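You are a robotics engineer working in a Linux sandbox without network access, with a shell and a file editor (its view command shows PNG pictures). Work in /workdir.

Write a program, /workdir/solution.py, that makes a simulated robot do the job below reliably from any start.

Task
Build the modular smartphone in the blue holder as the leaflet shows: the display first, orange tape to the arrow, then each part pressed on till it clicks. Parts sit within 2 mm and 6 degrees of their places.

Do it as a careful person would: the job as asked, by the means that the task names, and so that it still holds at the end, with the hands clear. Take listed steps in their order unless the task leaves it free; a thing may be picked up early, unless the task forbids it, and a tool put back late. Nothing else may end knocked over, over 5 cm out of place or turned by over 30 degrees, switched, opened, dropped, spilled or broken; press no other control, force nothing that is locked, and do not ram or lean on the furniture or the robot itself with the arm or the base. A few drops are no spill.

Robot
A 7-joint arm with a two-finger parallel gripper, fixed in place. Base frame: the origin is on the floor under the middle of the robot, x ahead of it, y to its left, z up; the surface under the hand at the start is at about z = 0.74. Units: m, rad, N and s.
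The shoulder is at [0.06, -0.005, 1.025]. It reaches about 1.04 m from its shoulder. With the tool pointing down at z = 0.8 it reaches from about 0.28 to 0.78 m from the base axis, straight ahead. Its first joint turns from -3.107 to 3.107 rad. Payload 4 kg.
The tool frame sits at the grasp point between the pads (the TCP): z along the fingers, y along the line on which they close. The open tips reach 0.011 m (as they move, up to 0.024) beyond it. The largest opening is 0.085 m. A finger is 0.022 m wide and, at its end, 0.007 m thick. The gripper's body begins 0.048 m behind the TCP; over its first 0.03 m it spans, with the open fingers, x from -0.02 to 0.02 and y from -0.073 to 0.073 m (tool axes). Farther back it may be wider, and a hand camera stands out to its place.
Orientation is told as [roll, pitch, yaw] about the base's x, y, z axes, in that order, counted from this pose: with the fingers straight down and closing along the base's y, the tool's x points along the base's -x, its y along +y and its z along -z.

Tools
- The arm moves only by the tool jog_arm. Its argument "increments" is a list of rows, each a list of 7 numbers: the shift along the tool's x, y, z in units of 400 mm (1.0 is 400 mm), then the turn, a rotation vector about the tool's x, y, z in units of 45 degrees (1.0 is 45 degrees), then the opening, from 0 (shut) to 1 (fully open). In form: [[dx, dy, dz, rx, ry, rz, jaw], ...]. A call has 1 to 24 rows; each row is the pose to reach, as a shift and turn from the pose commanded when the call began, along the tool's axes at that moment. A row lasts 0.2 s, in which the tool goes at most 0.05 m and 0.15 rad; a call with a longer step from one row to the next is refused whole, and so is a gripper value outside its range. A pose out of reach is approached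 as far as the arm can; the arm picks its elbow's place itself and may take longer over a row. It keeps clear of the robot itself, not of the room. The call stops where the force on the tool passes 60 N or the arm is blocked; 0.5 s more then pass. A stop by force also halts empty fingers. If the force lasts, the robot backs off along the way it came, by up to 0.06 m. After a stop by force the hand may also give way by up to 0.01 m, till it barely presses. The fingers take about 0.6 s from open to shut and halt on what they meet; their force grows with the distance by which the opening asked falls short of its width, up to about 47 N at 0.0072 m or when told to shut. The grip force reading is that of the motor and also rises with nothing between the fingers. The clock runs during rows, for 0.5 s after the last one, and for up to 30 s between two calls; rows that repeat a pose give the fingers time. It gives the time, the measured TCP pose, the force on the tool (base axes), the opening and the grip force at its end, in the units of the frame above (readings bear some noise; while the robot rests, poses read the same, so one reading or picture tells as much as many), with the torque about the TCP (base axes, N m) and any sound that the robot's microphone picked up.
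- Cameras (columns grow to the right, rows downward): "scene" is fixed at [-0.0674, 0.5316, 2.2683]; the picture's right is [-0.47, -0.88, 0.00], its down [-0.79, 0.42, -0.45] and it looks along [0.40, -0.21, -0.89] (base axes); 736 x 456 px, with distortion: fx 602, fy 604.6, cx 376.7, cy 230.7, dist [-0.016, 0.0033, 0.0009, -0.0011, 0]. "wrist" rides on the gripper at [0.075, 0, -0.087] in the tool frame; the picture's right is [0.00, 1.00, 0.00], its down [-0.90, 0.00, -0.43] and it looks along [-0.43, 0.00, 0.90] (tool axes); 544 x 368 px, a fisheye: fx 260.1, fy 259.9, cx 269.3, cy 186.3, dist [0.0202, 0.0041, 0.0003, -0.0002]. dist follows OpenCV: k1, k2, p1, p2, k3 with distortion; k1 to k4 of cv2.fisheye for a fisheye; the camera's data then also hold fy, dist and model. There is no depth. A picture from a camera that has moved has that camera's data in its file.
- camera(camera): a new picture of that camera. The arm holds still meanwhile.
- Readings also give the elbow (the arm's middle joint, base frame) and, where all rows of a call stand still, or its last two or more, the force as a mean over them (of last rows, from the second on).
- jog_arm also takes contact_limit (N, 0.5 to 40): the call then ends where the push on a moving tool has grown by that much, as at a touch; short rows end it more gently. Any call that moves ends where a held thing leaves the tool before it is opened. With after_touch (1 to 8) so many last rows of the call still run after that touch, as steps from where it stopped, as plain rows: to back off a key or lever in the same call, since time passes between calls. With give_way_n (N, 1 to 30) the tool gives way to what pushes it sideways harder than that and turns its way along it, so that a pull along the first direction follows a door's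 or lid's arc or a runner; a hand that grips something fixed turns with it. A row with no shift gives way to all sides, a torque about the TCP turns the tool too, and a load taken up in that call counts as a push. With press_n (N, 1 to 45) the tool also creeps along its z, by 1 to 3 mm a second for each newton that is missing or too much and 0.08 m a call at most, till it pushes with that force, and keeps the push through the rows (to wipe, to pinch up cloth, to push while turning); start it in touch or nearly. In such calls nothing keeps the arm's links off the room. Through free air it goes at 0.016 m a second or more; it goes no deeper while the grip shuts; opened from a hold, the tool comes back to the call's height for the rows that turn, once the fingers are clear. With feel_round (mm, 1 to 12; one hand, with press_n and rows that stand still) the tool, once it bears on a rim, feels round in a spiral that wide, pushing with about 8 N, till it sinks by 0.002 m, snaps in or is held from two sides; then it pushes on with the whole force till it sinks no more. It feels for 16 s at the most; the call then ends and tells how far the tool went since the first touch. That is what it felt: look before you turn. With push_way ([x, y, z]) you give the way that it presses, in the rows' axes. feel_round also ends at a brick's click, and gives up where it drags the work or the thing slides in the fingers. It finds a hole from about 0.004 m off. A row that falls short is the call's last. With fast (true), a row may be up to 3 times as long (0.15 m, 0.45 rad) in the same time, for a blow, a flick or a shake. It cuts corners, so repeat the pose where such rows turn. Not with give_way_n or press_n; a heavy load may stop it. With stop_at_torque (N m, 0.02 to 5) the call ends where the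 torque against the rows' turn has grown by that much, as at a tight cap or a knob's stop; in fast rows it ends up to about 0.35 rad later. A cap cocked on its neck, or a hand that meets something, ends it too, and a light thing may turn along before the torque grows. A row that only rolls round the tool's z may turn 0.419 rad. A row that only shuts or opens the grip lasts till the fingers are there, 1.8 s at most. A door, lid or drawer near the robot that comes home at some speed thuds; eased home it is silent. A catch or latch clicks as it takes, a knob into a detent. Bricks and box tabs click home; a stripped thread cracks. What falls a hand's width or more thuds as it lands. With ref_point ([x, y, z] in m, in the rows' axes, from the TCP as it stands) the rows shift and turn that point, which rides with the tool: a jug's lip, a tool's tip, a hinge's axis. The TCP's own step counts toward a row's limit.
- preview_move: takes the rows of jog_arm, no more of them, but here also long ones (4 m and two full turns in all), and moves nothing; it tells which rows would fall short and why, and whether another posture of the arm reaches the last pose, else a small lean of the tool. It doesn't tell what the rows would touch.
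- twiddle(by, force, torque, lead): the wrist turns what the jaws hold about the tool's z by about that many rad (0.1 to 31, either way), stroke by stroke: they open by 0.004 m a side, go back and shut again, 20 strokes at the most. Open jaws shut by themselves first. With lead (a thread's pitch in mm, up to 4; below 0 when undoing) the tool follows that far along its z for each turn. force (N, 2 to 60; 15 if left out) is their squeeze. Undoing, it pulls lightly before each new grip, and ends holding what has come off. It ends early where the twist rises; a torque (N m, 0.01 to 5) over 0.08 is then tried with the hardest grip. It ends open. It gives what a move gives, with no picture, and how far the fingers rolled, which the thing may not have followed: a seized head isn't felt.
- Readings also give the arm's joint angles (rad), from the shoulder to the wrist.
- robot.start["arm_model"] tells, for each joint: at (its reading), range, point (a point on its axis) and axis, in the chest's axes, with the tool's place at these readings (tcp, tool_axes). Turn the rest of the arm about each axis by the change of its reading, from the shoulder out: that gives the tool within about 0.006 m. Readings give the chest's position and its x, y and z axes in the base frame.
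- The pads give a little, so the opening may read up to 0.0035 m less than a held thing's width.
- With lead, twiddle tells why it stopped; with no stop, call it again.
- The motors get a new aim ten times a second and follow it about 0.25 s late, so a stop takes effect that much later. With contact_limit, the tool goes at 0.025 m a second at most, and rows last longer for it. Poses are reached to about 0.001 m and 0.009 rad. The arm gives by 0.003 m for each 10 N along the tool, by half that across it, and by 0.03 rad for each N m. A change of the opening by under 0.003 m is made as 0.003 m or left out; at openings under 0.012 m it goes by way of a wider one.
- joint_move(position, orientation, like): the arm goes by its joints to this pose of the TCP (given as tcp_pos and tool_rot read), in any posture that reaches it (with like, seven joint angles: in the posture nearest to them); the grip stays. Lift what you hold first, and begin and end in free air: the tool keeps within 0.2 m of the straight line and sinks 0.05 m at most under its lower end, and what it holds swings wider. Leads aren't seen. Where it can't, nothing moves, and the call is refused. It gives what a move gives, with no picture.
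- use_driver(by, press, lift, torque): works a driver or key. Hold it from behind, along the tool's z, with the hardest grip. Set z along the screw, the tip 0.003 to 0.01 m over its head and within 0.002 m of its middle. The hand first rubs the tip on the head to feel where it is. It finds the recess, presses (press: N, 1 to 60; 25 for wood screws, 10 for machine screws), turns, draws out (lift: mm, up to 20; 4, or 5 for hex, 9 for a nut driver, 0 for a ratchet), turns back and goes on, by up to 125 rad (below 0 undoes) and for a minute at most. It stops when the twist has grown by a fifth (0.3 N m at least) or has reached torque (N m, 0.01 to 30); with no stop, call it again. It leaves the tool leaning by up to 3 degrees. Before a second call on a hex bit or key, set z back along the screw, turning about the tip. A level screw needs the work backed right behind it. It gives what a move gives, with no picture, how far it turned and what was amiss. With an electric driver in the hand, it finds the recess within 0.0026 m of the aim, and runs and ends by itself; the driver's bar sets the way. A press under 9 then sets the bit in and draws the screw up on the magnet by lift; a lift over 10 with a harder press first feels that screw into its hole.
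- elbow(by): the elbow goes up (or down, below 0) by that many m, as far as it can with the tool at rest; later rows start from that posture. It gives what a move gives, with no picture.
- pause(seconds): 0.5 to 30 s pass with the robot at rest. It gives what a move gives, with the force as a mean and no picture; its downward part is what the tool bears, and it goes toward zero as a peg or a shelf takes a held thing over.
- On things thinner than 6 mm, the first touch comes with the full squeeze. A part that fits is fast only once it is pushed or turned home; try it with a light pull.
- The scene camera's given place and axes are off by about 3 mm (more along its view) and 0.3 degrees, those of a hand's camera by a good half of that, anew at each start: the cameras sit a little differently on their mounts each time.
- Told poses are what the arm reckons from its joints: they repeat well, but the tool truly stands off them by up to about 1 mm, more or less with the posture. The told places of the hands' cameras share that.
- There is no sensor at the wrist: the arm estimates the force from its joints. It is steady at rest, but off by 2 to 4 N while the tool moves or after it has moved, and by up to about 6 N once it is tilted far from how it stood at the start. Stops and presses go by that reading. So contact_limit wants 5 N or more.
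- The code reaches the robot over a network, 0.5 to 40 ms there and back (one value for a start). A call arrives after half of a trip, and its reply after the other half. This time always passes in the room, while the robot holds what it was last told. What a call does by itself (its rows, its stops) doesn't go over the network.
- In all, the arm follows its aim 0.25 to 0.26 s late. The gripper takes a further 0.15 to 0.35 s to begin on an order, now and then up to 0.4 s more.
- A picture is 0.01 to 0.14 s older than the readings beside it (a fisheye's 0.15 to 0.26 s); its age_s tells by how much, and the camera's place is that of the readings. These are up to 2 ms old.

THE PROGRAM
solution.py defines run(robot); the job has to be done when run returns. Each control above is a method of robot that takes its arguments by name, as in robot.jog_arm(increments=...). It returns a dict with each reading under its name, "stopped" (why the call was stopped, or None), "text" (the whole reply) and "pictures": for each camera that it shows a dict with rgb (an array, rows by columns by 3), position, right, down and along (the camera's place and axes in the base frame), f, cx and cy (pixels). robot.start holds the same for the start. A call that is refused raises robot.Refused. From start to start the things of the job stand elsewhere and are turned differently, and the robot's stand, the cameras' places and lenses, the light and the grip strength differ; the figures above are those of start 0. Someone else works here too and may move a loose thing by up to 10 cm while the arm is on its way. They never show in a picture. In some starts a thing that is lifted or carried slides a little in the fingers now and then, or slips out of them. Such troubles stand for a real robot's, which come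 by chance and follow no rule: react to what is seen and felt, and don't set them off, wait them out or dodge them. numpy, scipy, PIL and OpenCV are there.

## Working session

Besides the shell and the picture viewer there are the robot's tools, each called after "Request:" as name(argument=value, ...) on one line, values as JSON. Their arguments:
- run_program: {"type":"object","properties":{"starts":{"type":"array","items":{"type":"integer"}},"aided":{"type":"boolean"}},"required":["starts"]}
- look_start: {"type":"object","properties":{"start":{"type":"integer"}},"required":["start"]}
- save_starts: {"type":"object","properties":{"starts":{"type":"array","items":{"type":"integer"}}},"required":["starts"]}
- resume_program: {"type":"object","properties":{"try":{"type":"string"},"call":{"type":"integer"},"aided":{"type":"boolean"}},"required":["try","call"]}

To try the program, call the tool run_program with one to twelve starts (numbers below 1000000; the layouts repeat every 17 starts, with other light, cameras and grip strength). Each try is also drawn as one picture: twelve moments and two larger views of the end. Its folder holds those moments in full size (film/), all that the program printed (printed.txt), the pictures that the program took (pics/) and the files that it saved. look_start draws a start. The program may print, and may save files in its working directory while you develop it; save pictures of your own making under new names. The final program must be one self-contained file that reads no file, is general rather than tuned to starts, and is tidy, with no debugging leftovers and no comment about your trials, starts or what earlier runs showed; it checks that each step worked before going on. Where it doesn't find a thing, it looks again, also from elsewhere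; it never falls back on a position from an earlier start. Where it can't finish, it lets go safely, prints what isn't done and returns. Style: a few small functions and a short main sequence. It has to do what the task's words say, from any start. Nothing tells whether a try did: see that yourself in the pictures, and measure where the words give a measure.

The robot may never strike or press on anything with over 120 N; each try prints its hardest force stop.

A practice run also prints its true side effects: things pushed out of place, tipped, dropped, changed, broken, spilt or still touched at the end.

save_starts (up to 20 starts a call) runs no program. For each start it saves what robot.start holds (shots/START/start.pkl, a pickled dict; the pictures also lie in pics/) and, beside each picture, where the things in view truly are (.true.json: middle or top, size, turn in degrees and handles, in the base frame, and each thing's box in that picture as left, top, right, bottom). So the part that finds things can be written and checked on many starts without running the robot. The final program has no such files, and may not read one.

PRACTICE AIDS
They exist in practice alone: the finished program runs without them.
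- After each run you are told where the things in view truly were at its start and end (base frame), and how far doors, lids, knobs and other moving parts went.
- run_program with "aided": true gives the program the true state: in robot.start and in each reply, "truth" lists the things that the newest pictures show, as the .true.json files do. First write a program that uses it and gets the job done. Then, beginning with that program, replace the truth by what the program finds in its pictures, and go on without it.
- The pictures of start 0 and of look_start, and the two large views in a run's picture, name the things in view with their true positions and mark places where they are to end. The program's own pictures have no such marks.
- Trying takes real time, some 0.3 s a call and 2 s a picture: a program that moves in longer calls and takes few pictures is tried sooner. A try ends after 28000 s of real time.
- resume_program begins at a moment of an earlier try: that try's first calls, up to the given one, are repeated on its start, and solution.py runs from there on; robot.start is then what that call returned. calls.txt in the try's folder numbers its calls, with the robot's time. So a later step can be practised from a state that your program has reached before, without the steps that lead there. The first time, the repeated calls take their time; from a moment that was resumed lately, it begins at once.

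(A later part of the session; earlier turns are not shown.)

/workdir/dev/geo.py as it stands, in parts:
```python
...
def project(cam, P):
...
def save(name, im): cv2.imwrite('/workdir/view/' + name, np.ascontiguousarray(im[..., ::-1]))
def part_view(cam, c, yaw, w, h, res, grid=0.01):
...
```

```bash
cd /workdir && cat dev/geo.py dev/edge.py dev/cal2.py dev/lib2.py dev/exp7.py dev/col1.py
```

```text
import numpy as np, cv2, pickle, json
def project(cam, P):
    P = np.asarray(P, float) - cam['position']
    x, y, z = P @ cam['right'], P @ cam['down'], P @ cam['along']
    k = cam['dist']
    if cam['model'] == 'fisheye':
        r = np.hypot(x, y) + 1e-12; t = np.arctan2(r, z); t2 = t * t
        s = t * (1 + t2 * (k[0] + t2 * (k[1] + t2 * (k[2] + t2 * k[3])))) / r
        u, v = x * s, y * s
    else:
        z = np.maximum(z, 1e-3); x, y = x / z, y / z; r2 = x * x + y * y
        s = 1 + r2 * (k[0] + r2 * (k[1] + r2 * k[4]))
        u = x * s + 2 * k[2] * x * y + k[3] * (r2 + 2 * x * x); v = y * s + k[2] * (r2 + 2 * y * y) + 2 * k[3] * x * y
    return np.stack([cam['cx'] + cam['f'] * u, cam['cy'] + cam['fy'] * v], -1)
def plane_view(cam, o, eu, ev, w, h, res):
    u, v = np.meshgrid((np.arange(w) - (w - 1) / 2) * res, (np.arange(h) - (h - 1) / 2) * res)
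    P = np.asarray(o) + u[..., None] * np.asarray(eu, float) + v[..., None] * np.asarray(ev, float)
    m = project(cam, P).astype(np.float32)
    return cv2.remap(cam['rgb'], m[..., 0], m[..., 1], cv2.INTER_CUBIC)
def top(cam, c, w, h, res):
    return plane_view(cam, c, [0, -1, 0], [-1, 0, 0], w, h, res)
def save(name, im): cv2.imwrite('/workdir/view/' + name, np.ascontiguousarray(im[..., ::-1]))
def part_view(cam, c, yaw, w, h, res, grid=0.01):
    e = np.array([np.cos(yaw), np.sin(yaw), 0]); f = np.array([-e[1], e[0], 0])
    W, H = int(round(w / res)) + 1, int(round(h / res)) + 1
    im = plane_view(cam, c, e, -f, W, H, res).copy()
    if grid:
        for k in range(-20, 21):
            x = int(round((W - 1) / 2 + k * grid / res)); y = int(round((H - 1) / 2 - k * grid / res))
            cv2.putText(im, str(int(round(k * grid * 1000))), (x - 8, 12), 0, 0.4, (255, 0, 255), 1); cv2.putText(im, str(int(round(k * grid * 1000))), (0, y + 4), 0, 0.4, (255, 0, 255), 1)
            for j in range(-20, 21):
                cv2.drawMarker(im, (x, int(round((H - 1) / 2 - j * grid / res))), (255, 0, 255), cv2.MARKER_CROSS, 5, 1)
    return im
from geo import *
from scipy.spatial.transform import Rotation as Rot
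from scipy.optimize import least_squares
from scipy.ndimage import map_coordinates
def rrect(a, b, r, ns=(12, 6, 3)):
    pts, nrm = [], []
    for k in range(4):
        c, s = [(1, 0), (0, 1), (-1, 0), (0, -1)][k]
        ha, hb = (a / 2, b / 2) if k % 2 == 0 else (b / 2, a / 2)
        n = ns[1] if k % 2 == 0 else ns[0]
        M = np.array([[c, -s], [s, c]])
        for t in (np.arange(n) + .5) / max(n, 1) * 2 - 1:
            pts.append(M @ [ha, t * (hb - r)]); nrm.append(M @ [1, 0])
        for t in (np.arange(ns[2]) + .5) / max(ns[2], 1) * np.pi / 2:
            d = np.array([np.cos(t), np.sin(t)])
            pts.append(M @ ([ha - r, hb - r] + r * d)); nrm.append(M @ d)
    return np.array(pts), np.array(nrm)
def ring(o, z, c=(0, 0), kind=0):
    p, n = o
    return np.c_[p + c, np.full(len(p), z), n, np.full(len(p), kind)]
def place(E, pose):
    c, s = np.cos(pose[3]), np.sin(pose[3]); M = np.array([[c, -s, 0], [s, c, 0], [0, 0, 1]])
    N = np.c_[E[:, 3:5], np.zeros(len(E))] @ M.T
    return E[:, :3] * 1e-3 @ M.T + pose[:3], N
def fixcam(cam, d):
    A = np.array([cam['right'], cam['down'], cam['along']]).T
    u, _, vt = np.linalg.svd(A); A = u @ vt
    B = A @ Rot.from_rotvec(d[3:]).as_matrix()
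    return dict(cam, position=cam['position'] + A @ d[:3], right=B[:, 0], down=B[:, 1], along=B[:, 2])
def find_edges(cam, P, N, reach, T=None):
    if T is None: T = np.cross([0, 0, 1], N)
    q = project(cam, P); t = project(cam, P + T * 1e-4) - q
    t /= np.linalg.norm(t, axis=1)[:, None]; n = np.c_[t[:, 1], -t[:, 0]]
    s = np.arange(-reach - 1, reach + 1.01, 0.25)
    img = cam['rgb'].astype(np.float32)
    prof = 0
    for o in (-0.7, 0, 0.7):
        m = (q[:, None] + t[:, None] * o + s[None, :, None] * n[:, None]).astype(np.float32)
        prof = prof + cv2.remap(img, m[..., 0], m[..., 1], cv2.INTER_CUBIC) / 3
    g = np.linalg.norm(prof[:, 6:] - prof[:, :-6], axis=2); s = s[3:-3]
    i = np.clip(g.argmax(1), 1, len(s) - 2); k = np.arange(len(q))
    a, b, c = g[k, i - 1], g[k, i], g[k, i + 1]
    off = s[i] + 0.25 * np.clip(0.5 * (a - c) / np.minimum(a - 2 * b + c, -1e-6), -1, 1)
    ok = (b >= a) & (b >= c) & (b > 10)
    return q + n * off[:, None], n, ok
import sys; sys.path.insert(0,'dev')
from edge import *
np.set_printoptions(suppress=True,precision=3,linewidth=200)
S=pickle.load(open('runs/005_start15/shots.pkl','rb'))
C=[s[1] for s in S if s[0]=='holder']
th=np.arcsin(0.43); MOUNT=np.array([[0,1,0],[-np.cos(th),0,-np.sin(th)],[-np.sin(th),0,np.cos(th)]]).T
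def tool(c):
    A=np.array([c['right'],c['down'],c['along']]).T; u,_,vt=np.linalg.svd(A); R=u@vt@MOUNT.T
    return c['position']-R@[0.0751,0,-0.0874],R
def tip(w): return 0.011+np.sqrt(0.0575**2-(w/2-0.0055)**2)-0.044
def model(g):
    sd,sz,pr,dr,gr=g
    E=[ring(rrect(170+gr,96+gr,pr,(20,10,2)),8), ring(rrect(170+gr,96+gr,pr,(20,10,2)),0,kind=1), ring(rrect(122+gr,48+gr,dr,(20,8,2)),16,kind=2), ring(rrect(122+gr,48+gr,dr,(20,8,2)),8,kind=1)]
    for i in(-1,1):
        for j in(-1,1): E.append(ring(rrect(sd,sd,sd/2,(0,0,3)),sz,(i*78,j*41)))
    return np.vstack(E)
x=np.r_[pickle.load(open('dev/x15.pkl','rb'))[:10],6.2,9.2,6,4,0]
sc=np.r_[1e-3,1e-3,1e-3,1e-2,[1e-3]*3,[1e-2]*3,np.ones(5)]
for reach in (3,2,1.5,1.5):
    M=[]
    for c in C:
        cc=fixcam(c,x[4:10]); E=model(x[10:]); P,N=place(E,x[:4])
        facing=((cc['position']-P)*N).sum(1)>0
        q,n,ok=find_edges(cc,P,N,reach)
        ok&=np.where(E[:,5]==1,facing,np.where(E[:,5]==2,~facing,True))
        M.append((q,n,ok))
    def res(y):
        r=[]
        P,N=place(model(y[10:]),y[:4])
        for c,(q,n,ok) in zip(C,M): r.append(((project(fixcam(c,y[4:10]),P)-q)*n).sum(1)[ok])
        return np.r_[np.concatenate(r),(y[2]-0.74)*1e5]
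    s=least_squares(res,x,x_scale=sc,loss='cauchy',f_scale=0.4); x=s.x
    print(reach,np.median(abs(s.fun)).round(3),x[:4].round(4),(x[4:7]*1e3).round(2),np.degrees(x[7:10]).round(2),x[10:])
pickle.dump(x,open('dev/x15b.pkl','wb'))
def finger(w,g):
    xn,xf,t,dw=g; P=[];T=[]
    for sg in(-1,1):
        for a,b,n in [((xn,0.8,0),(xn,t-.8,0),6),((xn-4,0,0),(-xf+3,0,0),8),((xn,t,-1.5),(xn,t,-6),5),((-xf,0,-4),(-xf,0,-20),8)]:
            a,b=np.array(a,float),np.array(b,float)
            for k in np.linspace(0,1,n):
                v=(a+(b-a)*k)*1e-3; P.append([v[0],sg*(w/2+v[1]+dw*1e-3),tip(w)+v[2]]); T.append((b-a)*[1,sg,1]/np.linalg.norm(b-a))
    return np.array(P),np.array(T)
for s in [s for s in S if s[0]=='fingers'][:4]:
    c=fixcam(s[1],x[4:10]); p,R=tool(s[1]); g=np.array([10.5,10.5,6.5,0])
    for reach in(3,2,1.5):
        P,T=finger(s[5],g); q,n,ok=find_edges(c,p+P@R.T,None,reach,T@R.T)
        r=least_squares(lambda g:((project(c,p+finger(s[5],g)[0]@R.T)-q)*n).sum(1)[ok],g,loss='cauchy',f_scale=.4); g=r.x
    print(s[5],g,np.median(abs(r.fun)),ok.sum()); print(r.fun.round(1))
import numpy as np, cv2, pickle
from scipy.spatial.transform import Rotation as Rot
np.set_printoptions(suppress=True, precision=2, linewidth=200)
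R0 = np.diag([-1.0, 1.0, -1.0])
th=np.arcsin(0.43); MOUNT=np.array([[0,1,0],[-np.cos(th),0,-np.sin(th)],[-np.sin(th),0,np.cos(th)]]).T
def tool(c):
    A=np.array([c['right'],c['down'],c['along']]).T; u,_,vt=np.linalg.svd(A); R=u@vt@MOUNT.T
    return c['position']-R@[0.0751,0,-0.0874],R
def tip(w): return 0.011+np.sqrt(0.0575**2-(w/2-0.0055)**2)-0.044
def rot(yaw=0.0, pitch=0.0, roll=0.0):
    return Rot.from_euler('xyz', [roll, pitch, yaw]).as_matrix() @ R0
def pose_of(r):
    return np.array(r['tcp_pos'], float), Rot.from_euler('xyz', r['tool_rot']).as_matrix() @ R0
KEYS=None
class Arm:
    def __init__(s, robot):
        s.r = robot; s.b=[]; s.jaw = 1.0; s.shots=[]; s.log=[]; s.sync(robot.start); s.heard=[]
    def sync(s,r):
        s.last=r; s.p,s.R=pose_of(r)
    def at(s):
        p,R=pose_of(s.last)
        return p+(np.mean(s.b,0) if s.b else 0),R
    def snap(s,tag):
        r = s.r.camera(camera='wrist'); c=r['pictures']['wrist']
        s.shots.append((tag, c, r.get('truth'), s.last['tcp_pos'], s.last['tool_rot'], s.last['gripper_width']))
        s.truth=r.get('truth'); s.b.append(tool(c)[0]-s.last['tcp_pos'])
        return c
    def rows(s, poses):
        out = []
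        for p, R, j in poses:
            d = s.R.T @ (p - s.p) / 0.4
            w = Rot.from_matrix(s.R.T @ R).as_rotvec() / (np.pi / 4)
            out.append([*map(float, d), *map(float, w), float(j)])
        return out
    def move(s, p=None, R=None, jaw=None, step=0.045, hold=0, **kw):
        p = s.p if p is None else np.array(p, float); R = s.R if R is None else R
        jaw = s.jaw if jaw is None else min(1,max(0,jaw/0.085))
        w = Rot.from_matrix(s.R.T @ R).as_rotvec()
        n = max(1, int(np.ceil(max(np.linalg.norm(p - s.p) / step, np.linalg.norm(w) / 0.14))))
        path = [(s.p + (p - s.p) * k / n, s.R @ Rot.from_rotvec(w * k / n).as_matrix(), jaw) for k in range(1, n + 1)]
        path += [path[-1]] * hold
        for i in range(0, len(path), 24):
            c = path[i:i + 24]
            s.last = s.r.jog_arm(increments=s.rows(c), **kw)
            s.p, s.R = c[-1][0], c[-1][1]
            s.log.append((s.p.copy(),s.R.copy(),jaw,{k:v for k,v in s.last.items() if k not in('truth','pictures')}))
            known=('stopped','text','time_s','tcp_pos','tool_rot','wrist_force','ft_torque','gripper_width','grasp_force','joint angles','elbow','truth','pictures')
            extra = [l for l in s.last['text'].split('\n') if l.split(':')[0] not in known and not l.startswith(('joints allow','chest','mean force','stops so far'))]
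            if extra: print('   TEXT', extra)
            if s.last['stopped'] or 'commanded pose' in s.last['text']:
                s.sync(s.last); break
        s.jaw = jaw
        return s.last
    def settle(s,p,R,tol=0.0004,n=6):
        for i in range(n):
            q,Q=s.at(); e=p-q; w=Rot.from_matrix(R@Q.T).as_rotvec()
            if np.abs(e).max()<tol and np.abs(w).max()<0.008: break
            s.move(s.p+0.8*e,Rot.from_rotvec(0.6*w*(np.abs(w)>0.004)).as_matrix()@s.R)
        return (s.at()[0]-p)*1e3
    def by(s,d,**kw): return s.move(s.p+d,**kw)
    def to(s,p,R=None,**kw):
        return s.move(s.p+p-s.at()[0],R,**kw)
SHOULDER=np.array([0.06,-0.005,1.025])
def press(a,limit,step=4.0,verbose=True,ref=None):
    p0,R0_=a.p.copy(),a.R.copy(); f0=np.array(a.last['wrist_force']); q0=a.at()[0]
    arms=[q0-SHOULDER,q0-np.array(a.last['elbow'])]
    w=[np.cross(r,[0,0,1.0])/1300 for r in arms]
    d=sum(np.cross(x,r) for x,r in zip(w,arms))+[0,0,0.0003]; w=sum(w)
    L=[]; load=0; free=0; snap=False
    for k in range(40):
        F=np.array(a.last['wrist_force'])-f0
        if F[2]>limit: break
        sunk=q0[2]-a.at()[0][2]
        travel=(k+1)*step*d[2]; load=max(0,(travel-sunk)/d[2]-step/2) if F[2]>2.5 else 0
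        r=a.move(p0-[d[0]*load,d[1]*load,travel],Rot.from_rotvec(-w*load).as_matrix()@R0_,hold=1)
        F=np.array(r['wrist_force'])-f0
        L.append('%s%s'%(((a.at()[0]-(q0 if ref is None else ref))*1e3).round(1),F.round(0).astype(int)))
        if 'heard' in r: snap=True; L.append('SNAP'); break
        if r['stopped']: L.append('STOP'); break
    if verbose: print('    ',' '.join(L).replace('  ',' ').replace('[ ','['))
    z=a.at()[0][2]
    a.move(p0+[0,0,z-q0[2]],R0_,hold=1)
    return snap
PARTS=[('vibration motor',12,12,6,6,-54,-18,5.8,'u',3,(0,0)),('charging port module',16,14,6,1,-54,-2.1,5.8,'u',3,(1.2,0)),('speaker module',16,16,6,1.5,-54,16,5.8,'u',3,(0,1.2)),
 ('module bracket',18,53,5,1,-54,0,8,'u',0.5,(0,0)),('logic board',41,52,1.6,1,42.7,0,5.8,'v',-1.0,(1.0,0)),
 ('sim holder',12,14,5,1,29.9,-17,7,'u',2,(0,0)),('radio shield',12,9,5,1,29.9,-2.1,7,'u',2,(0,0)),('processor shield',12,18,5,1,29.9,15,7,'u',2,(0,0)),
 ('earpiece module',12,16,5,1,55.5,-16,7,'u',2,(0,-1.5)),('zoom camera',12,11,5,1,55.5,1.1,7,'u',2,(0,0)),('wide camera',12,14,5,1,55.5,17,7,'u',2,(0,0)),
 ('slim battery',56,42,6,1,-10,0,5.8,'v',3,(0,0)),('charging coil',40,46,5,1,-12,0,7.5,'v',1.5,(0,0)),('teal back shell',134,60,10,7,0,0,5.5,'v',3,(0,0)),
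 ('camera bezel',17,33,4,3,55.5,9,15.5,'u',1,(0,0)),('lens ring',14,14,4,7,55.5,17,19.5,'u',1.2,(0,0)),('lens ring',14,14,4,7,55.5,1.1,19.5,'u',1.2,(0,0))]
def run(robot):
    a = Arm(robot)
    X=np.array(XCAL); H=X[:4]
    def truth(name):
        for q in a.truth or []:
            if q['name']==name:
                d=np.array(q['centre'])-H[:3]; print('    TRUTH',q['yaw'],q['tilt'],q['foot_top_z'],'uv',round(-d[1]*1e3,1),round(d[0]*1e3,1))
    T=KNOWN+[('camera bezel',[0.552,-0.174,0.754],-94,0.752),('lens ring',[0.638,0.014,0.742],-90,0.74),('lens ring',[0.516,-0.142,0.747],-90,0.745)]
    a.sync(robot.pause(seconds=0.5)); a.snap('a'); a.move([a.p[0],a.p[1],0.82],jaw=1)
    try:
      for name,A,B,h,rad,su,sv,sz,axis,low,(du,dv) in PARTS[NP:]:
        t=[t for t in T if t[0]==name][0]; T.remove(t)
        pose=np.r_[t[1][:2],t[3],np.radians(t[2])]
        turn=-np.pi/2 if axis=='u' else 0
        w=(A if axis=='u' else B)*1e-3
        a.move([pose[0],pose[1],0.81],rot(pose[3]+turn),jaw=1.0,hold=2)
        c=fixcam(a.snap('look '+name),X[4:10])
        E=np.vstack([ring(rrect(A,B,rad,(10,10,3 if rad>2 else 0)),h,kind=2),ring(rrect(A,B,rad,(10,10,3 if rad>2 else 0)),0 if name not in('module bracket','charging coil') else h-1,kind=1)])
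        p0=pose.copy()
        for reach in(2.5,2,1.5):
            P,N=place(E,pose); facing=((c['position']-P)*N).sum(1)>0
            q,n,ok=find_edges(c,P,N,reach); ok&=np.where(E[:,5]==1,facing,~facing)
            s=least_squares(lambda y:np.r_[((project(c,place(E,np.r_[y[:2],pose[2],y[2]])[0])-q)*n).sum(1)[ok],(y[2]-p0[3])*30],pose[[0,1,3]],x_scale=[1e-3,1e-3,1e-2],loss='cauchy',f_scale=0.4)
            pose[[0,1,3]]=s.x
        print(name,'fit-truth',((pose-p0)*1e3).round(2),np.median(abs(s.fun)).round(2))
        R=rot(pose[3]+turn); g=np.r_[pose[:2],pose[2]+low*1e-3+tip(w)-0.0004]
        a.move(g+[0,0,0.008],R,jaw=w+0.008,hold=3)
        a.to(g+[0,0,0.001]); e=a.settle(g,R)
        a.move(jaw=w-0.003,hold=4); gp,gR=tool(a.snap('gripped '+name)); off=gR.T@(pose[:3]-gp)
        print('    gripped err',(gp-g)*1e3,a.last['gripper_width'],a.last['grasp_force'])
        a.move([a.p[0],a.p[1],0.805],hold=1); a.snap('held '+name)
        S=place(np.array([[su+du,sv+dv,16+sz,0,0,0.]]),H)[0][0]
        R=rot(H[3]+turn); off[1]=0; g=S-R@off
        a.move([g[0],g[1],max(0.805,g[2]+0.01)],R,step=0.025)
        if a.last['stopped']:
            a.move(jaw=1,hold=3); a.snap('drop'); truth(name); continue
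        a.move(g+[0,0,0.005]); e=a.settle(g+[0,0,0.005],R); a.snap('aim '+name)
        snap=press(a,3 if low<0 else 42,ref=g)
        a.snap('set '+name); truth(name)
        a.move(jaw=w+0.004,hold=3)
        a.move([a.p[0],a.p[1],0.81]); a.snap('placed '+name); truth(name)
        if snap: continue
        g=S+[0,0,h*1e-3+tip(0)-0.0004]
        a.move(g+[0,0,0.012],jaw=0,hold=4); a.settle(g+[0,0,0.004],R)
        press(a,50,ref=g)
        a.move([a.p[0],a.p[1],0.81],jaw=1,hold=2); a.snap('pressed '+name); truth(name)
    finally:
        pickle.dump(a.shots, open('shots.pkl', 'wb')); pickle.dump(a.log, open('log.pkl', 'wb'))
import pickle
def run(robot):
    h=Hand(robot); out=[]
    h.reply=robot.joint_move(position=[0.5,0.12,1.08],orientation=[0,0.25,np.pi],like=[0.2,0.3,0,1.2,0,1.3,0])
    def snap(tag):
        r=robot.camera(camera='wrist'); out.append((tag,r['pictures']['wrist'],r.get('truth'),{k:v for k,v in h.reply.items() if k not in('pictures','truth')}))
    snap('over')
    T={t['name']:t for t in out[0][2]}
    b=T['logic board']['centre']; H=np.array([b[0]+0.11,b[1]-0.137,0.74])
    for dx,dy in [(-0.12,-0.22),(0.0,-0.22),(0.0,0),(0.0,0.22),(-0.12,0.22),(-0.12,0)]:
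        p=H+[dx,dy,0.19]
        for pitch in np.arange(0.25,0.9,0.05):
            if in_reach(p,[0,pitch,np.pi]): break
        h.go(p,[0,pitch,np.pi]); snap('survey')
    print(h.reply['joint angles'])
    pickle.dump(out,open('shots.pkl','wb'))
```

```bash
cd /workdir && ls view | head -100; ls runs/016_start17 runs/016_start17/pics; python3 -c "
import pickle
S=pickle.load(open('runs/016_start17/shots.pkl','rb'))
for t in S[0][2]: print(t)
print({k:(v if k!='rgb' else v.shape) for k,v in S[0][1].items()})
"; ls shots/0; python3 -c "
import json,glob
for f in glob.glob('shots/0/**/*.true.json',recursive=True): print(f); print(len(json.load(open(f))))"
```

```text
a.png
b.png
leaf0.png
leaf1.png
leaf2.png
leaf3.png
scenes0.png
scenes1.png
scenes2.png
runs/016_start17:
calls.txt
film
film.png
pics
printed.txt
shots.pkl
solution.py

runs/016_start17/pics:
000_scene.json
000_scene.png
000_wrist.json
000_wrist.png
003_wrist.json
003_wrist.png
005_wrist.json
005_wrist.png
007_wrist.json
007_wrist.png
009_wrist.json
009_wrist.png
012_wrist.json
012_wrist.png
014_wrist.json
014_wrist.png
016_wrist.json
016_wrist.png
{'name': 'display module', 'centre': [0.536, 0.43, 0.753], 'size': [0.134, 0.06, 0.003], 'yaw': -88.0, 'tilt': 0, 'foot_top_z': [0.752, 0.755]}
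{'name': 'core frame', 'centre': [0.631, 0.434, 0.754], 'size': [0.134, 0.06, 0.005], 'yaw': -88.0, 'tilt': 0, 'foot_top_z': [0.752, 0.757]}
{'name': 'speaker module', 'centre': [0.6, 0.082, 0.755], 'size': [0.016, 0.016, 0.006], 'yaw': -90.0, 'tilt': 0, 'foot_top_z': [0.752, 0.758]}
{'name': 'charging port module', 'centre': [0.6, 0.03, 0.755], 'size': [0.016, 0.014, 0.006], 'yaw': -90.0, 'tilt': 0, 'foot_top_z': [0.752, 0.758]}
{'name': 'vibration motor', 'centre': [0.601, -0.022, 0.755], 'size': [0.012, 0.012, 0.006], 'yaw': -90.0, 'tilt': 0, 'foot_top_z': [0.752, 0.758]}
{'name': 'module bracket', 'centre': [0.776, -0.072, 0.754], 'size': [0.018, 0.053, 0.005], 'yaw': -90.0, 'tilt': 0, 'foot_top_z': [0.752, 0.757]}
{'name': 'logic board', 'centre': [0.541, 0.316, 0.753], 'size': [0.041, 0.052, 0.003], 'yaw': -88.0, 'tilt': 0, 'foot_top_z': [0.752, 0.755]}
{'name': 'processor shield', 'centre': [0.601, -0.074, 0.754], 'size': [0.012, 0.018, 0.005], 'yaw': -90.0, 'tilt': 0, 'foot_top_z': [0.752, 0.757]}
{'name': 'radio shield', 'centre': [0.655, 0.082, 0.754], 'size': [0.012, 0.009, 0.005], 'yaw': -90.0, 'tilt': 0, 'foot_top_z': [0.752, 0.757]}
{'name': 'sim holder', 'centre': [0.655, 0.031, 0.754], 'size': [0.012, 0.014, 0.005], 'yaw': -90.0, 'tilt': 0, 'foot_top_z': [0.752, 0.757]}
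{'name': 'wide camera', 'centre': [0.656, -0.021, 0.754], 'size': [0.012, 0.014, 0.005], 'yaw': -90.0, 'tilt': 0, 'foot_top_z': [0.752, 0.757]}
{'name': 'zoom camera', 'centre': [0.656, -0.074, 0.754], 'size': [0.012, 0.011, 0.005], 'yaw': -90.0, 'tilt': 0, 'foot_top_z': [0.752, 0.757]}
{'name': 'earpiece module', 'centre': [0.71, 0.083, 0.754], 'size': [0.012, 0.016, 0.005], 'yaw': -90.0, 'tilt': 0, 'foot_top_z': [0.752, 0.757]}
{'name': 'slim battery', 'centre': [0.636, 0.32, 0.755], 'size': [0.056, 0.042, 0.006], 'yaw': -88.0, 'tilt': 0, 'foot_top_z': [0.752, 0.758]}
{'name': 'charging coil', 'centre': [0.731, 0.324, 0.754], 'size': [0.04, 0.046, 0.005], 'yaw': -88.0, 'tilt': 0, 'foot_top_z': [0.752, 0.757]}
{'name': 'teal back shell', 'centre': [0.726, 0.437, 0.755], 'size': [0.134, 0.06, 0.01], 'yaw': -88.0, 'tilt': 0, 'foot_top_z': [0.75, 0.76]}
{'position': array([0.5512, 0.1208, 1.1834]), 'right': array([-5.0e-04, -1.0e+00,  2.2e-03]), 'down': array([-0.981 ,  0.001 ,  0.1938]), 'along': array([-0.1938, -0.0021, -0.981 ]), 'f': 260.1, 'cx': 269.3, 'cy': 186.3, 'fy': 259.9, 'dist': array([ 0.0202,  0.0041,  0.0003, -0.0002]), 'model': 'fisheye', 'age_s': 0.167, 'rgb': (368, 544, 3)}
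pics
start.pkl
shots/0/pics/000_wrist.true.json
2
shots/0/pics/000_scene.true.json
2
```

View /workdir/start0/pics/000_scene.png

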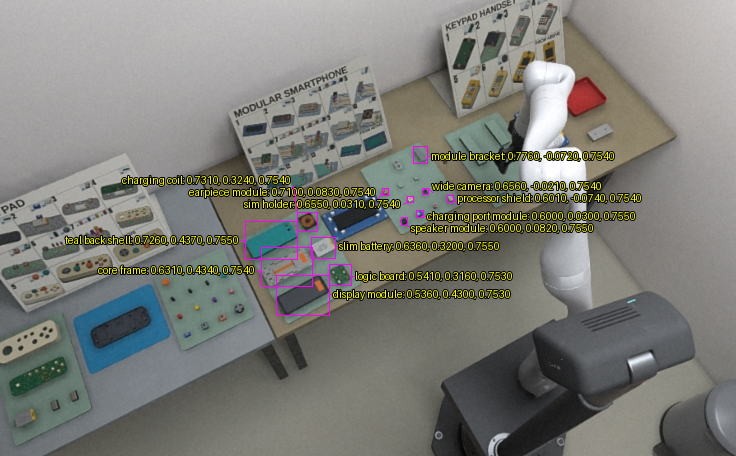

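```bash
cd /workdir && python3 -c "
import pickle,glob
for f in sorted(glob.glob('runs/0*_start15/shots.pkl')):
    S=pickle.load(open(f,'rb')); print(f,len(S),[s[0] for s in S if s[0].startswith(('look','part','close'))] , sorted(set(s[0].split()[0] for s in S)))
"
```

```text
runs/004_start15/shots.pkl 31 [] ['leaf', 'over', 'top']
runs/005_start15/shots.pkl 28 [] ['fingers', 'holder', 'over', 'side']
runs/006_start15/shots.pkl 152 ['look display module', 'look core frame', 'look vibration motor', 'look charging port module', 'look speaker module', 'look module bracket', 'look logic board', 'look sim holder', 'look radio shield', 'look processor shield', 'look earpiece module', 'look zoom camera', 'look wide camera', 'look slim battery', 'look charging coil', 'look teal back shell', 'look camera bezel', 'look lens ring', 'look lens ring'] ['aim', 'aim2', 'gripped', 'held', 'look', 'placed', 'pre', 'pressed']
runs/007_start15/shots.pkl 152 ['look display module', 'look core frame', 'look vibration motor', 'look charging port module', 'look speaker module', 'look module bracket', 'look logic board', 'look sim holder', 'look radio shield', 'look processor shield', 'look earpiece module', 'look zoom camera', 'look wide camera', 'look slim battery', 'look charging coil', 'look teal back shell', 'look camera bezel', 'look lens ring', 'look lens ring'] ['aim', 'aim2', 'gripped', 'held', 'look', 'placed', 'pre', 'pressed']
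runs/009_start15/shots.pkl 56 ['look display module', 'look core frame', 'look vibration motor', 'look charging port module', 'look speaker module', 'look module bracket', 'look logic board'] ['aim', 'gripped', 'held', 'look', 'placed', 'pre', 'pressed', 'set']
runs/010_start15/shots.pkl 7 [] ['a', 'p']
runs/011_start15/shots.pkl 47 ['look vibration motor', 'look charging port module', 'look speaker module', 'look module bracket', 'look logic board', 'look sim holder', 'look radio shield', 'look processor shield'] ['a', 'aim', 'gripped', 'held', 'look', 'placed', 'pressed', 'set']
runs/012_start15/shots.pkl 10 ['look earpiece module', 'look zoom camera'] ['a', 'aim', 'gripped', 'held', 'look', 'placed', 'set']
runs/013_start15/shots.pkl 1 [] ['a']
runs/014_start15/shots.pkl 52 ['look zoom camera', 'look wide camera', 'look slim battery', 'look charging coil', 'look teal back shell', 'look camera bezel', 'look lens ring', 'look lens ring'] ['a', 'aim', 'drop', 'gripped', 'held', 'look', 'placed', 'pressed', 'set']
runs/015_start15/shots.pkl 10 ['look'] ['a', 'gripped', 'look', 'pre']
```

```bash
cd /workdir && python3 -c "
import pickle,numpy as np,cv2
S=pickle.load(open('runs/016_start20/shots.pkl','rb'))
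ims=[s[1]['rgb'] for s in S[1:]]
im=np.vstack([np.hstack(ims[:3]),np.hstack(ims[3:])])
cv2.imwrite('view/a.png',im[...,::-1])
"
```

```text
(no output)
```

View /workdir/view/a.png

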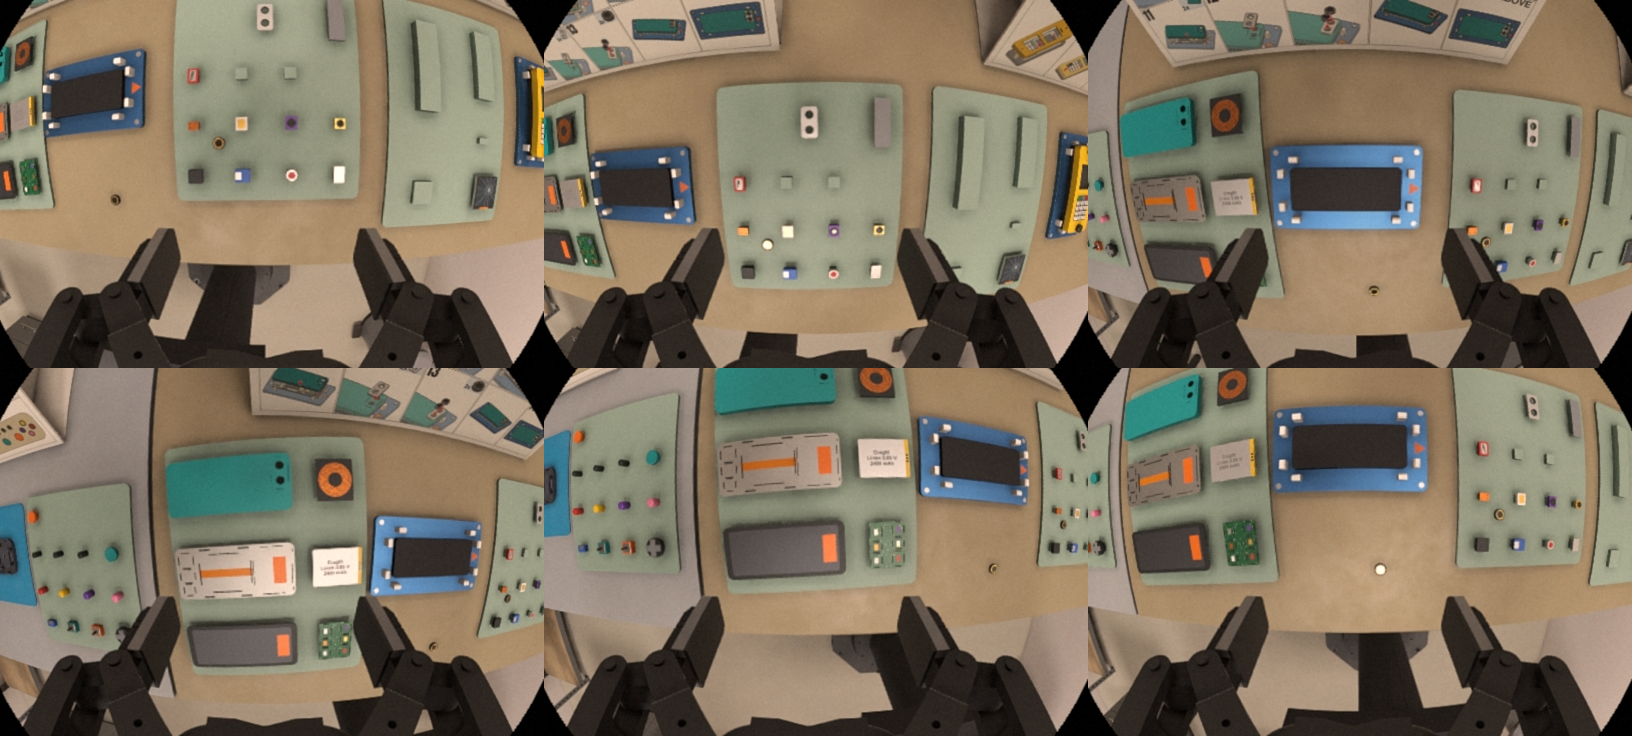

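```bash
cd /workdir && python3 -c "
import pickle,numpy as np,cv2,sys
sys.path.insert(0,'dev')
from geo import *
S=[s for s in pickle.load(open('runs/006_start15/shots.pkl','rb')) if s[0].startswith('look')]
ims=[]
for s in S:
    name=s[0][5:]
    t=[t for t in s[2] if t['name']==name]
    if not t: print('no',name); continue
    t=min(t,key=lambda t:np.linalg.norm(np.array(t['centre'][:2])-s[3][:2]))
    q=project(s[1],np.array(t['centre'])).round().astype(int)
    im=s[1]['rgb']; big=max(t['size'])>0.03
    r=60 if big else 30
    im=cv2.copyMakeBorder(im,100,100,100,100,0)[q[1]+100-r:q[1]+100+r,q[0]+100-r:q[0]+100+r]
    ims.append(cv2.resize(im,(300,300),interpolation=cv2.INTER_CUBIC)); print(name,q,s[3])
while len(ims)%5: ims.append(ims[0]*0)
save('a.png',np.vstack([np.hstack(ims[i:i+5]) for i in range(0,len(ims),5)]))
"
```

```text
display module [270 196] [0.413, 0.2968, 0.8096]
core frame [268 197] [0.5102, 0.2951, 0.8102]
vibration motor [271 197] [0.3754, -0.1878, 0.8094]
charging port module [270 196] [0.3795, -0.1373, 0.8113]
speaker module [272 199] [0.3828, -0.0849, 0.8081]
module bracket [270 196] [0.545, -0.2526, 0.8082]
logic board [268 197] [0.4127, 0.1827, 0.8084]
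sim holder [271 196] [0.4332, -0.14, 0.8086]
radio shield [271 195] [0.4368, -0.088, 0.8097]
processor shield [269 196] [0.3713, -0.2408, 0.8089]
earpiece module [270 195] [0.4914, -0.092, 0.8099]
zoom camera [270 197] [0.427, -0.244, 0.8086]
wide camera [270 196] [0.4307, -0.192, 0.811]
slim battery [273 198] [0.5056, 0.1808, 0.8093]
charging coil [267 199] [0.6019, 0.1801, 0.8089]
teal back shell [269 200] [0.6038, 0.2944, 0.8086]
camera bezel [270 194] [0.5505, -0.1743, 0.8096]
lens ring [270 189] [0.6386, 0.0136, 0.809]
lens ring [262 191] [0.5151, -0.1422, 0.8095]
```

View /workdir/view/a.png

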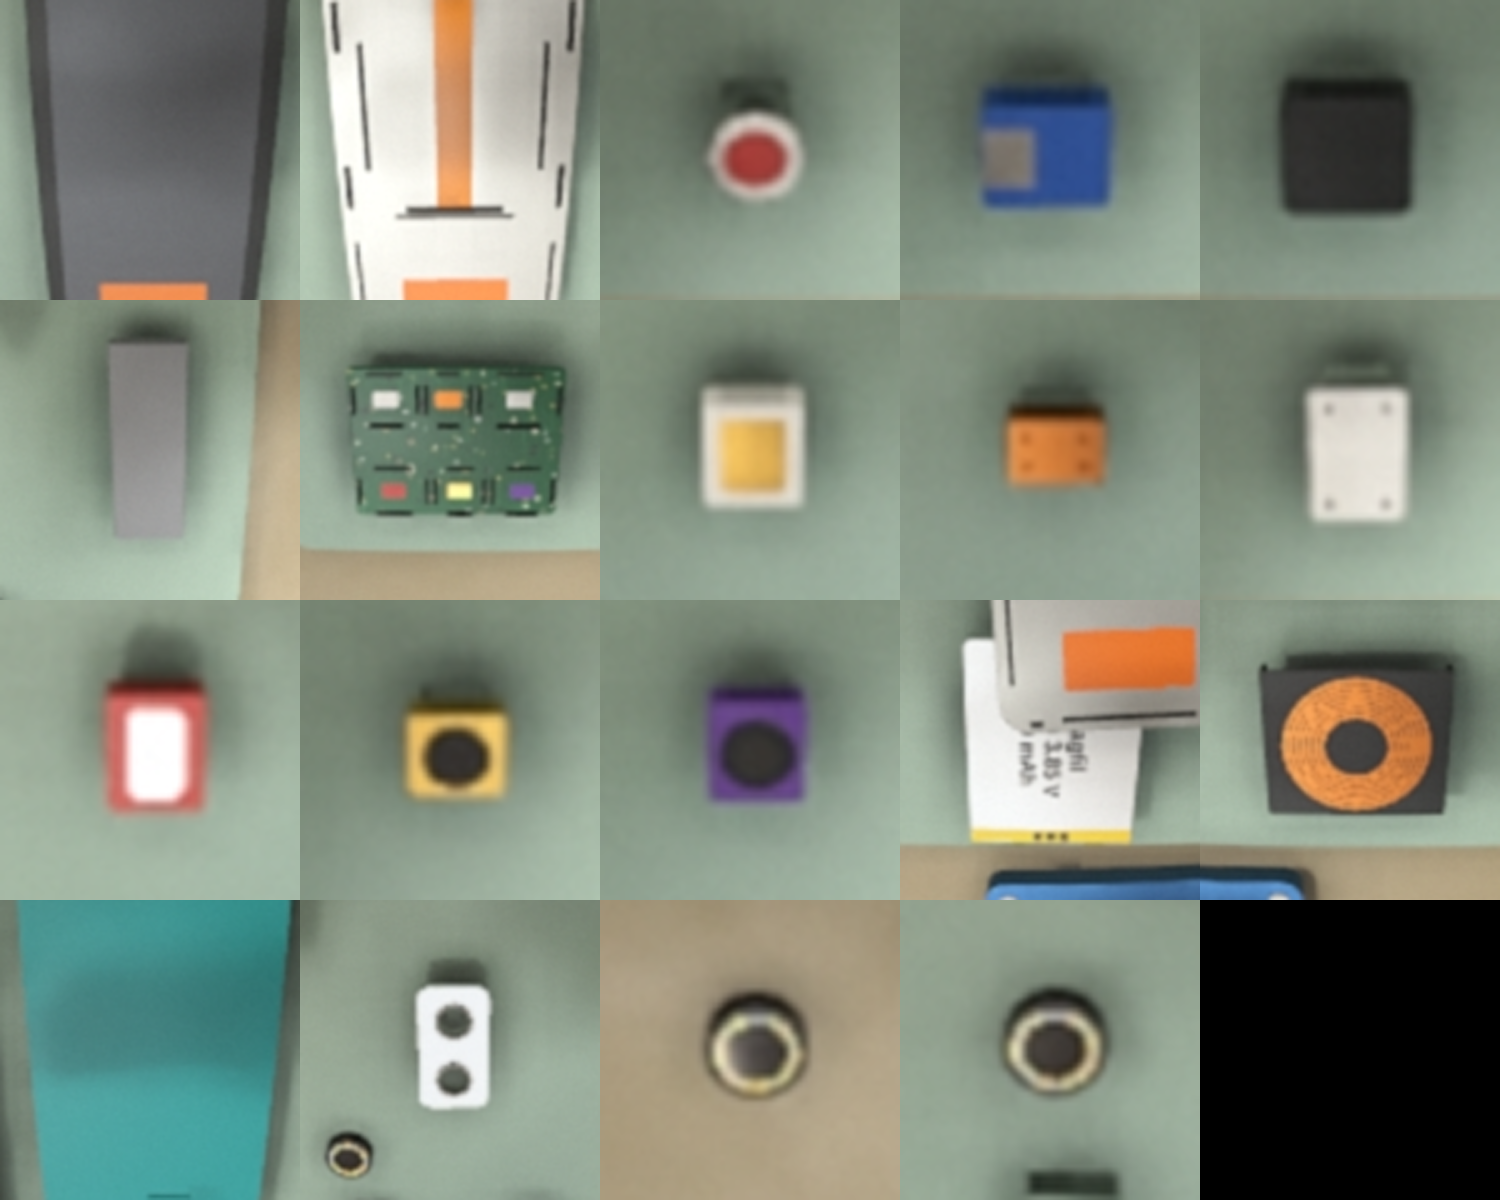

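```bash
cd /workdir && cat > dev/c1.py <<'E'
import pickle,numpy as np,cv2,sys
sys.path.insert(0,'dev')
from geo import *
np.set_printoptions(suppress=True,precision=2,linewidth=220)
def col(c,P):
    q=project(c,np.array(P,float)).astype(np.float32).reshape(-1,1,2)
    ok=(q[:,0,0]>60)&(q[:,0,0]<484)&(q[:,0,1]>5)&(q[:,0,1]<225)
    v=cv2.remap(c['rgb'],q[...,0],q[...,1],cv2.INTER_LINEAR)[:,0]
    return np.median(v[ok],0) if ok.sum()>2 else np.full(3,np.nan)
for n in range(17,26):
    S=pickle.load(open(f'runs/016_start{n}/shots.pkl','rb'))
    T={t['name']:t for s in S for t in s[2]}
    g=np.mgrid[-1:1:5j,-1:1:5j].reshape(2,-1).T
    a=np.array(T['sim holder']['centre']); b=np.array(T['vibration motor']['centre'])
    mat=np.c_[(a+b)[:2]/2+g*0.01,np.full(25,.745)]
    a=np.array(T['logic board']['centre'])
    tab=np.c_[a[:2]+[0,-0.137]+g*0.02,np.full(25,.74)]
    a=np.array(T['display module']['centre']); b=np.array(T['core frame']['centre'])
    mat2=np.c_[(a+b)[:2]/2+g*[0.004,0.03],np.full(25,.745)]
    print(n)
    for s in S:
        m,t,m2=col(s[1],mat),col(s[1],tab),col(s[1],mat2)
        print('   ',m,m2,t,t/m, 'mean',s[1]['rgb'].reshape(-1,3).mean(0))
E
python3 dev/c1.py
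```

```text
17
    [166. 190. 180.] [145. 167. 158.] [168. 158. 136.] [1.01 0.83 0.76] mean [123.19 125.42 118.19]
    [152. 174. 164.] [nan nan nan] [177. 165. 140.] [1.16 0.95 0.85] mean [128.79 131.77 121.96]
    [145. 165. 157.] [nan nan nan] [nan nan nan] [nan nan nan] mean [122.97 126.81 116.65]
    [169. 192. 183.] [nan nan nan] [nan nan nan] [nan nan nan] mean [128.87 134.82 126.95]
    [nan nan nan] [nan nan nan] [nan nan nan] [nan nan nan] mean [118.76 126.66 121.92]
    [nan nan nan] [131. 152. 143.] [171. 160. 139.] [nan nan nan] mean [113.2  119.02 114.63]
    [160. 183. 173.] [144. 166. 157.] [171. 161. 141.] [1.07 0.88 0.82] mean [118.04 122.62 115.89]
18
    [188. 208. 186.] [157. 175. 156.] [207. 189. 157.] [1.1  0.91 0.84] mean [141.09 141.   125.6 ]
    [166. 184. 163.] [nan nan nan] [199. 180. 144.] [1.2  0.98 0.88] mean [146.5  147.28 128.94]
    [nan nan nan] [nan nan nan] [nan nan nan] [nan nan nan] mean [154.88 154.95 134.6 ]
    [nan nan nan] [171.5 190.5 168.5] [nan nan nan] [nan nan nan] mean [152.21 154.45 137.15]
    [nan nan nan] [nan nan nan] [nan nan nan] [nan nan nan] mean [134.89 140.52 127.93]
    [nan nan nan] [177. 198. 177.] [221. 201. 165.] [nan nan nan] mean [154.74 157.95 143.17]
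    [195. 217. 194.] [180. 202. 179.] [218. 199. 165.] [1.12 0.92 0.85] mean [149.43 151.69 135.21]
19
    [158. 174. 154.] [125. 139. 121.] [165. 149. 121.] [1.04 0.86 0.79] mean [112.92 110.83  98.69]
    [127. 138. 122.] [nan nan nan] [154. 136. 107.] [1.21 0.99 0.88] mean [114.11 112.52  97.46]
    [nan nan nan] [nan nan nan] [nan nan nan] [nan nan nan] mean [121.2  118.81 101.9 ]
    [nan nan nan] [130.  143.5 126. ] [nan nan nan] [nan nan nan] mean [118.33 117.48 103.62]
    [nan nan nan] [nan nan nan] [nan nan nan] [nan nan nan] mean [106.88 108.73  98.09]
    [nan nan nan] [130. 144. 126.] [172. 154. 125.] [nan nan nan] mean [116.54 116.57 104.71]
    [156. 171. 152.] [136. 150. 132.] [162. 145. 117.] [1.04 0.85 0.77] mean [113.7  112.86  99.59]
20
    [149. 150. 127.] [125. 129. 108.] [177. 147. 114.] [1.19 0.98 0.9 ] mean [118.61 107.33  90.54]
    [143. 146. 123.] [nan nan nan] [180. 148. 111.] [1.26 1.01 0.9 ] mean [133.05 120.81  99.13]
    [nan nan nan] [nan nan nan] [nan nan nan] [nan nan nan] mean [129.84 117.66  96.09]
    [nan nan nan] [nan nan nan] [nan nan nan] [nan nan nan] mean [116.16 106.72  89.78]
    [nan nan nan] [nan nan nan] [nan nan nan] [nan nan nan] mean [118.11 110.93  95.27]
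    [nan nan nan] [134. 138. 116.] [164. 135. 101.] [nan nan nan] mean [122.2  112.81  96.17]
    [155. 156. 132.] [147. 151. 127.] [179. 148. 114.] [1.15 0.95 0.86] mean [124.35 113.62  95.14]
21
    [179. 199. 171.] [158. 176. 150.] [203. 186. 147.] [1.13 0.93 0.86] mean [142.62 141.89 121.15]
    [166. 184. 157.] [nan nan nan] [195. 178. 137.] [1.17 0.97 0.87] mean [146.63 146.76 123.28]
    [198. 219. 190.] [nan nan nan] [nan nan nan] [nan nan nan] mean [155.75 156.99 131.53]
    [174. 194. 167.] [161. 181. 154.] [nan nan nan] [nan nan nan] mean [144.75 147.26 125.82]
    [nan nan nan] [nan nan nan] [nan nan nan] [nan nan nan] mean [145.44 150.66 131.91]
    [nan nan nan] [147. 164. 141.] [182. 166. 130.] [nan nan nan] mean [131.55 133.82 116.36]
    [195. 218. 187.] [172. 192. 165.] [211. 193. 153.] [1.08 0.89 0.82] mean [146.94 148.49 127.07]
22
    [219. 235. 208.] [162. 176. 154.] [236. 211. 171.] [1.08 0.9  0.82] mean [156.34 151.71 133.87]
    [176. 189. 165.] [nan nan nan] [211. 185. 147.] [1.2  0.98 0.89] mean [157.35 153.51 132.33]
    [nan nan nan] [nan nan nan] [nan nan nan] [nan nan nan] mean [159.37 154.6  131.94]
    [nan nan nan] [176.  191.  166.5] [nan nan nan] [nan nan nan] mean [161.89 158.46 137.76]
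    [nan nan nan] [nan nan nan] [nan nan nan] [nan nan nan] mean [156.42 157.35 140.4 ]
    [nan nan nan] [169. 182. 159.] [218. 192. 155.] [nan nan nan] mean [146.96 144.96 129.09]
    [223. 240. 211.] [185. 201. 176.] [228. 203. 164.] [1.02 0.85 0.78] mean [157.9  154.94 135.85]
23
    [142. 160. 142.] [119. 135. 120.] [130. 119.  94.] [0.92 0.74 0.66] mean [101.45 101.43  88.66]
    [112. 127. 112.] [nan nan nan] [136. 126.  99.] [1.21 0.99 0.88] mean [98.01 99.6  86.32]
    [nan nan nan] [nan nan nan] [nan nan nan] [nan nan nan] mean [ 98.27 100.53  86.42]
    [nan nan nan] [108. 124. 109.] [nan nan nan] [nan nan nan] mean [92.29 95.35 84.02]
    [nan nan nan] [nan nan nan] [nan nan nan] [nan nan nan] mean [ 95.38 100.64  90.85]
    [nan nan nan] [122. 138. 121.] [166. 154. 125.] [nan nan nan] mean [108.09 111.59 100.37]
    [135. 152. 134.] [115. 131. 116.] [141. 131. 107.] [1.04 0.86 0.8 ] mean [96.35 98.98 87.37]
24
    [162. 181. 161.] [137. 154. 137.] [184. 169. 140.] [1.14 0.93 0.87] mean [128.67 128.7  114.35]
    [125. 139. 124.] [nan nan nan] [144. 130. 105.] [1.15 0.94 0.85] mean [110.04 110.76  96.33]
    [nan nan nan] [nan nan nan] [nan nan nan] [nan nan nan] mean [119.32 120.1  103.96]
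    [nan nan nan] [nan nan nan] [nan nan nan] [nan nan nan] mean [112.46 114.78 102.  ]
    [nan nan nan] [nan nan nan] [nan nan nan] [nan nan nan] mean [114.98 119.58 108.57]
    [nan nan nan] [130. 146. 130.] [157. 144. 117.] [nan nan nan] mean [114.41 116.81 105.37]
    [137. 153. 137.] [122. 138. 122.] [151. 139. 114.] [1.1  0.91 0.83] mean [107.16 108.56  96.08]
25
    [155. 177. 159.] [132. 153. 135.] [184. 174. 143.] [1.19 0.98 0.9 ] mean [119.5  123.   109.87]
    [145. 165. 148.] [nan nan nan] [173. 161. 128.] [1.19 0.98 0.86] mean [125.32 129.54 112.89]
    [nan nan nan] [nan nan nan] [nan nan nan] [nan nan nan] mean [126.74 130.71 113.3 ]
    [nan nan nan] [151. 174. 155.] [nan nan nan] [nan nan nan] mean [131.75 137.82 122.67]
    [nan nan nan] [nan nan nan] [nan nan nan] [nan nan nan] mean [122.59 130.85 119.17]
    [nan nan nan] [130. 150. 134.] [153. 143. 115.] [nan nan nan] mean [112.89 117.99 106.54]
    [144. 166. 148.] [138. 160. 142.] [168. 158. 129.] [1.17 0.95 0.87] mean [112.78 117.12 103.86]
```

```bash
cd /workdir && cat > dev/c2.py <<'E'
import pickle,numpy as np,cv2,sys
sys.path.insert(0,'dev')
from geo import *
np.set_printoptions(suppress=True,precision=2,linewidth=220)
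def chroma(rgb):
    l=np.log(rgb.astype(np.float32)+1); return l[...,[0,2]]-l[...,[1]]
def cast(c):
    ch=chroma(cv2.blur(c['rgb'],(5,5))[:225,60:484]).reshape(-1,2); m=np.array([-0.105,-0.115])
    for r in (0.1,0.08,0.06,0.04,0.03,0.03): m=np.median(ch[np.linalg.norm(ch-m,axis=1)<r],0)
    return m
def bal(c,m):
    g=np.exp(np.array([-0.105-m[0],0,-0.115-m[1]])); im=c['rgb']*g
    ch=chroma(cv2.blur(im,(5,5))); ok=(np.linalg.norm(ch-[-0.105,-0.115],axis=-1)<0.04)|(np.linalg.norm(ch-[0.09,-0.23],axis=-1)<0.04)
    return np.clip(im*160/np.median(im[...,1][ok]),0,255).astype(np.uint8)
rows=[]
for n in range(17,26):
    S=pickle.load(open(f'runs/016_start{n}/shots.pkl','rb'))
    m=cast(S[0][1]); print(n,m,cast(S[1][1]),cast(S[5][1]))
    for s in S[1:]: s[1]['rgb']=bal(s[1],m)
    names=[t['name'] for t in S[0][2]]
    row=[]
    for name in ['speaker module','charging port module','vibration motor','processor shield','radio shield','sim holder','wide camera','zoom camera','earpiece module','module bracket','logic board','slim battery','charging coil','core frame','display module','teal back shell']:
        V=[(np.linalg.norm(np.array(t['centre'][:2])-s[1]['position'][:2]),i,t) for i,s in enumerate(S) if i for t in s[2] if t['name']==name]
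        V.sort(key=lambda v:v[0])
        col=[]
        for d,i,t in (V*2)[:2]:
            L=max(t['size'])*1.5
            col.append(part_view(S[i][1],np.array(t['centre'])+[0,0,t['size'][2]/2],np.radians(t['yaw']),L,L,L/89,0)[:90,:90])
        row.append(np.vstack(col))
    rows.append(np.hstack(row))
save('a.png',np.vstack(rows))
E
python3 dev/c2.py
```

```text
17 [-0.14 -0.06] [-0.14 -0.06] [-0.14 -0.06]
18 [-0.1  -0.11] [-0.1  -0.12] [-0.11 -0.12]
19 [-0.09 -0.12] [-0.09 -0.12] [-0.09 -0.13]
20 [-0.01 -0.17] [-0.01 -0.17] [-0.02 -0.18]
21 [-0.11 -0.15] [-0.11 -0.15] [-0.11 -0.16]
22 [-0.07 -0.13] [-0.07 -0.13] [-0.08 -0.13]
23 [-0.12 -0.13] [-0.12 -0.13] [-0.13 -0.13]
24 [-0.11 -0.12] [-0.11 -0.12] [-0.12 -0.12]
25 [-0.14 -0.11] [-0.14 -0.11] [-0.14 -0.12]
```

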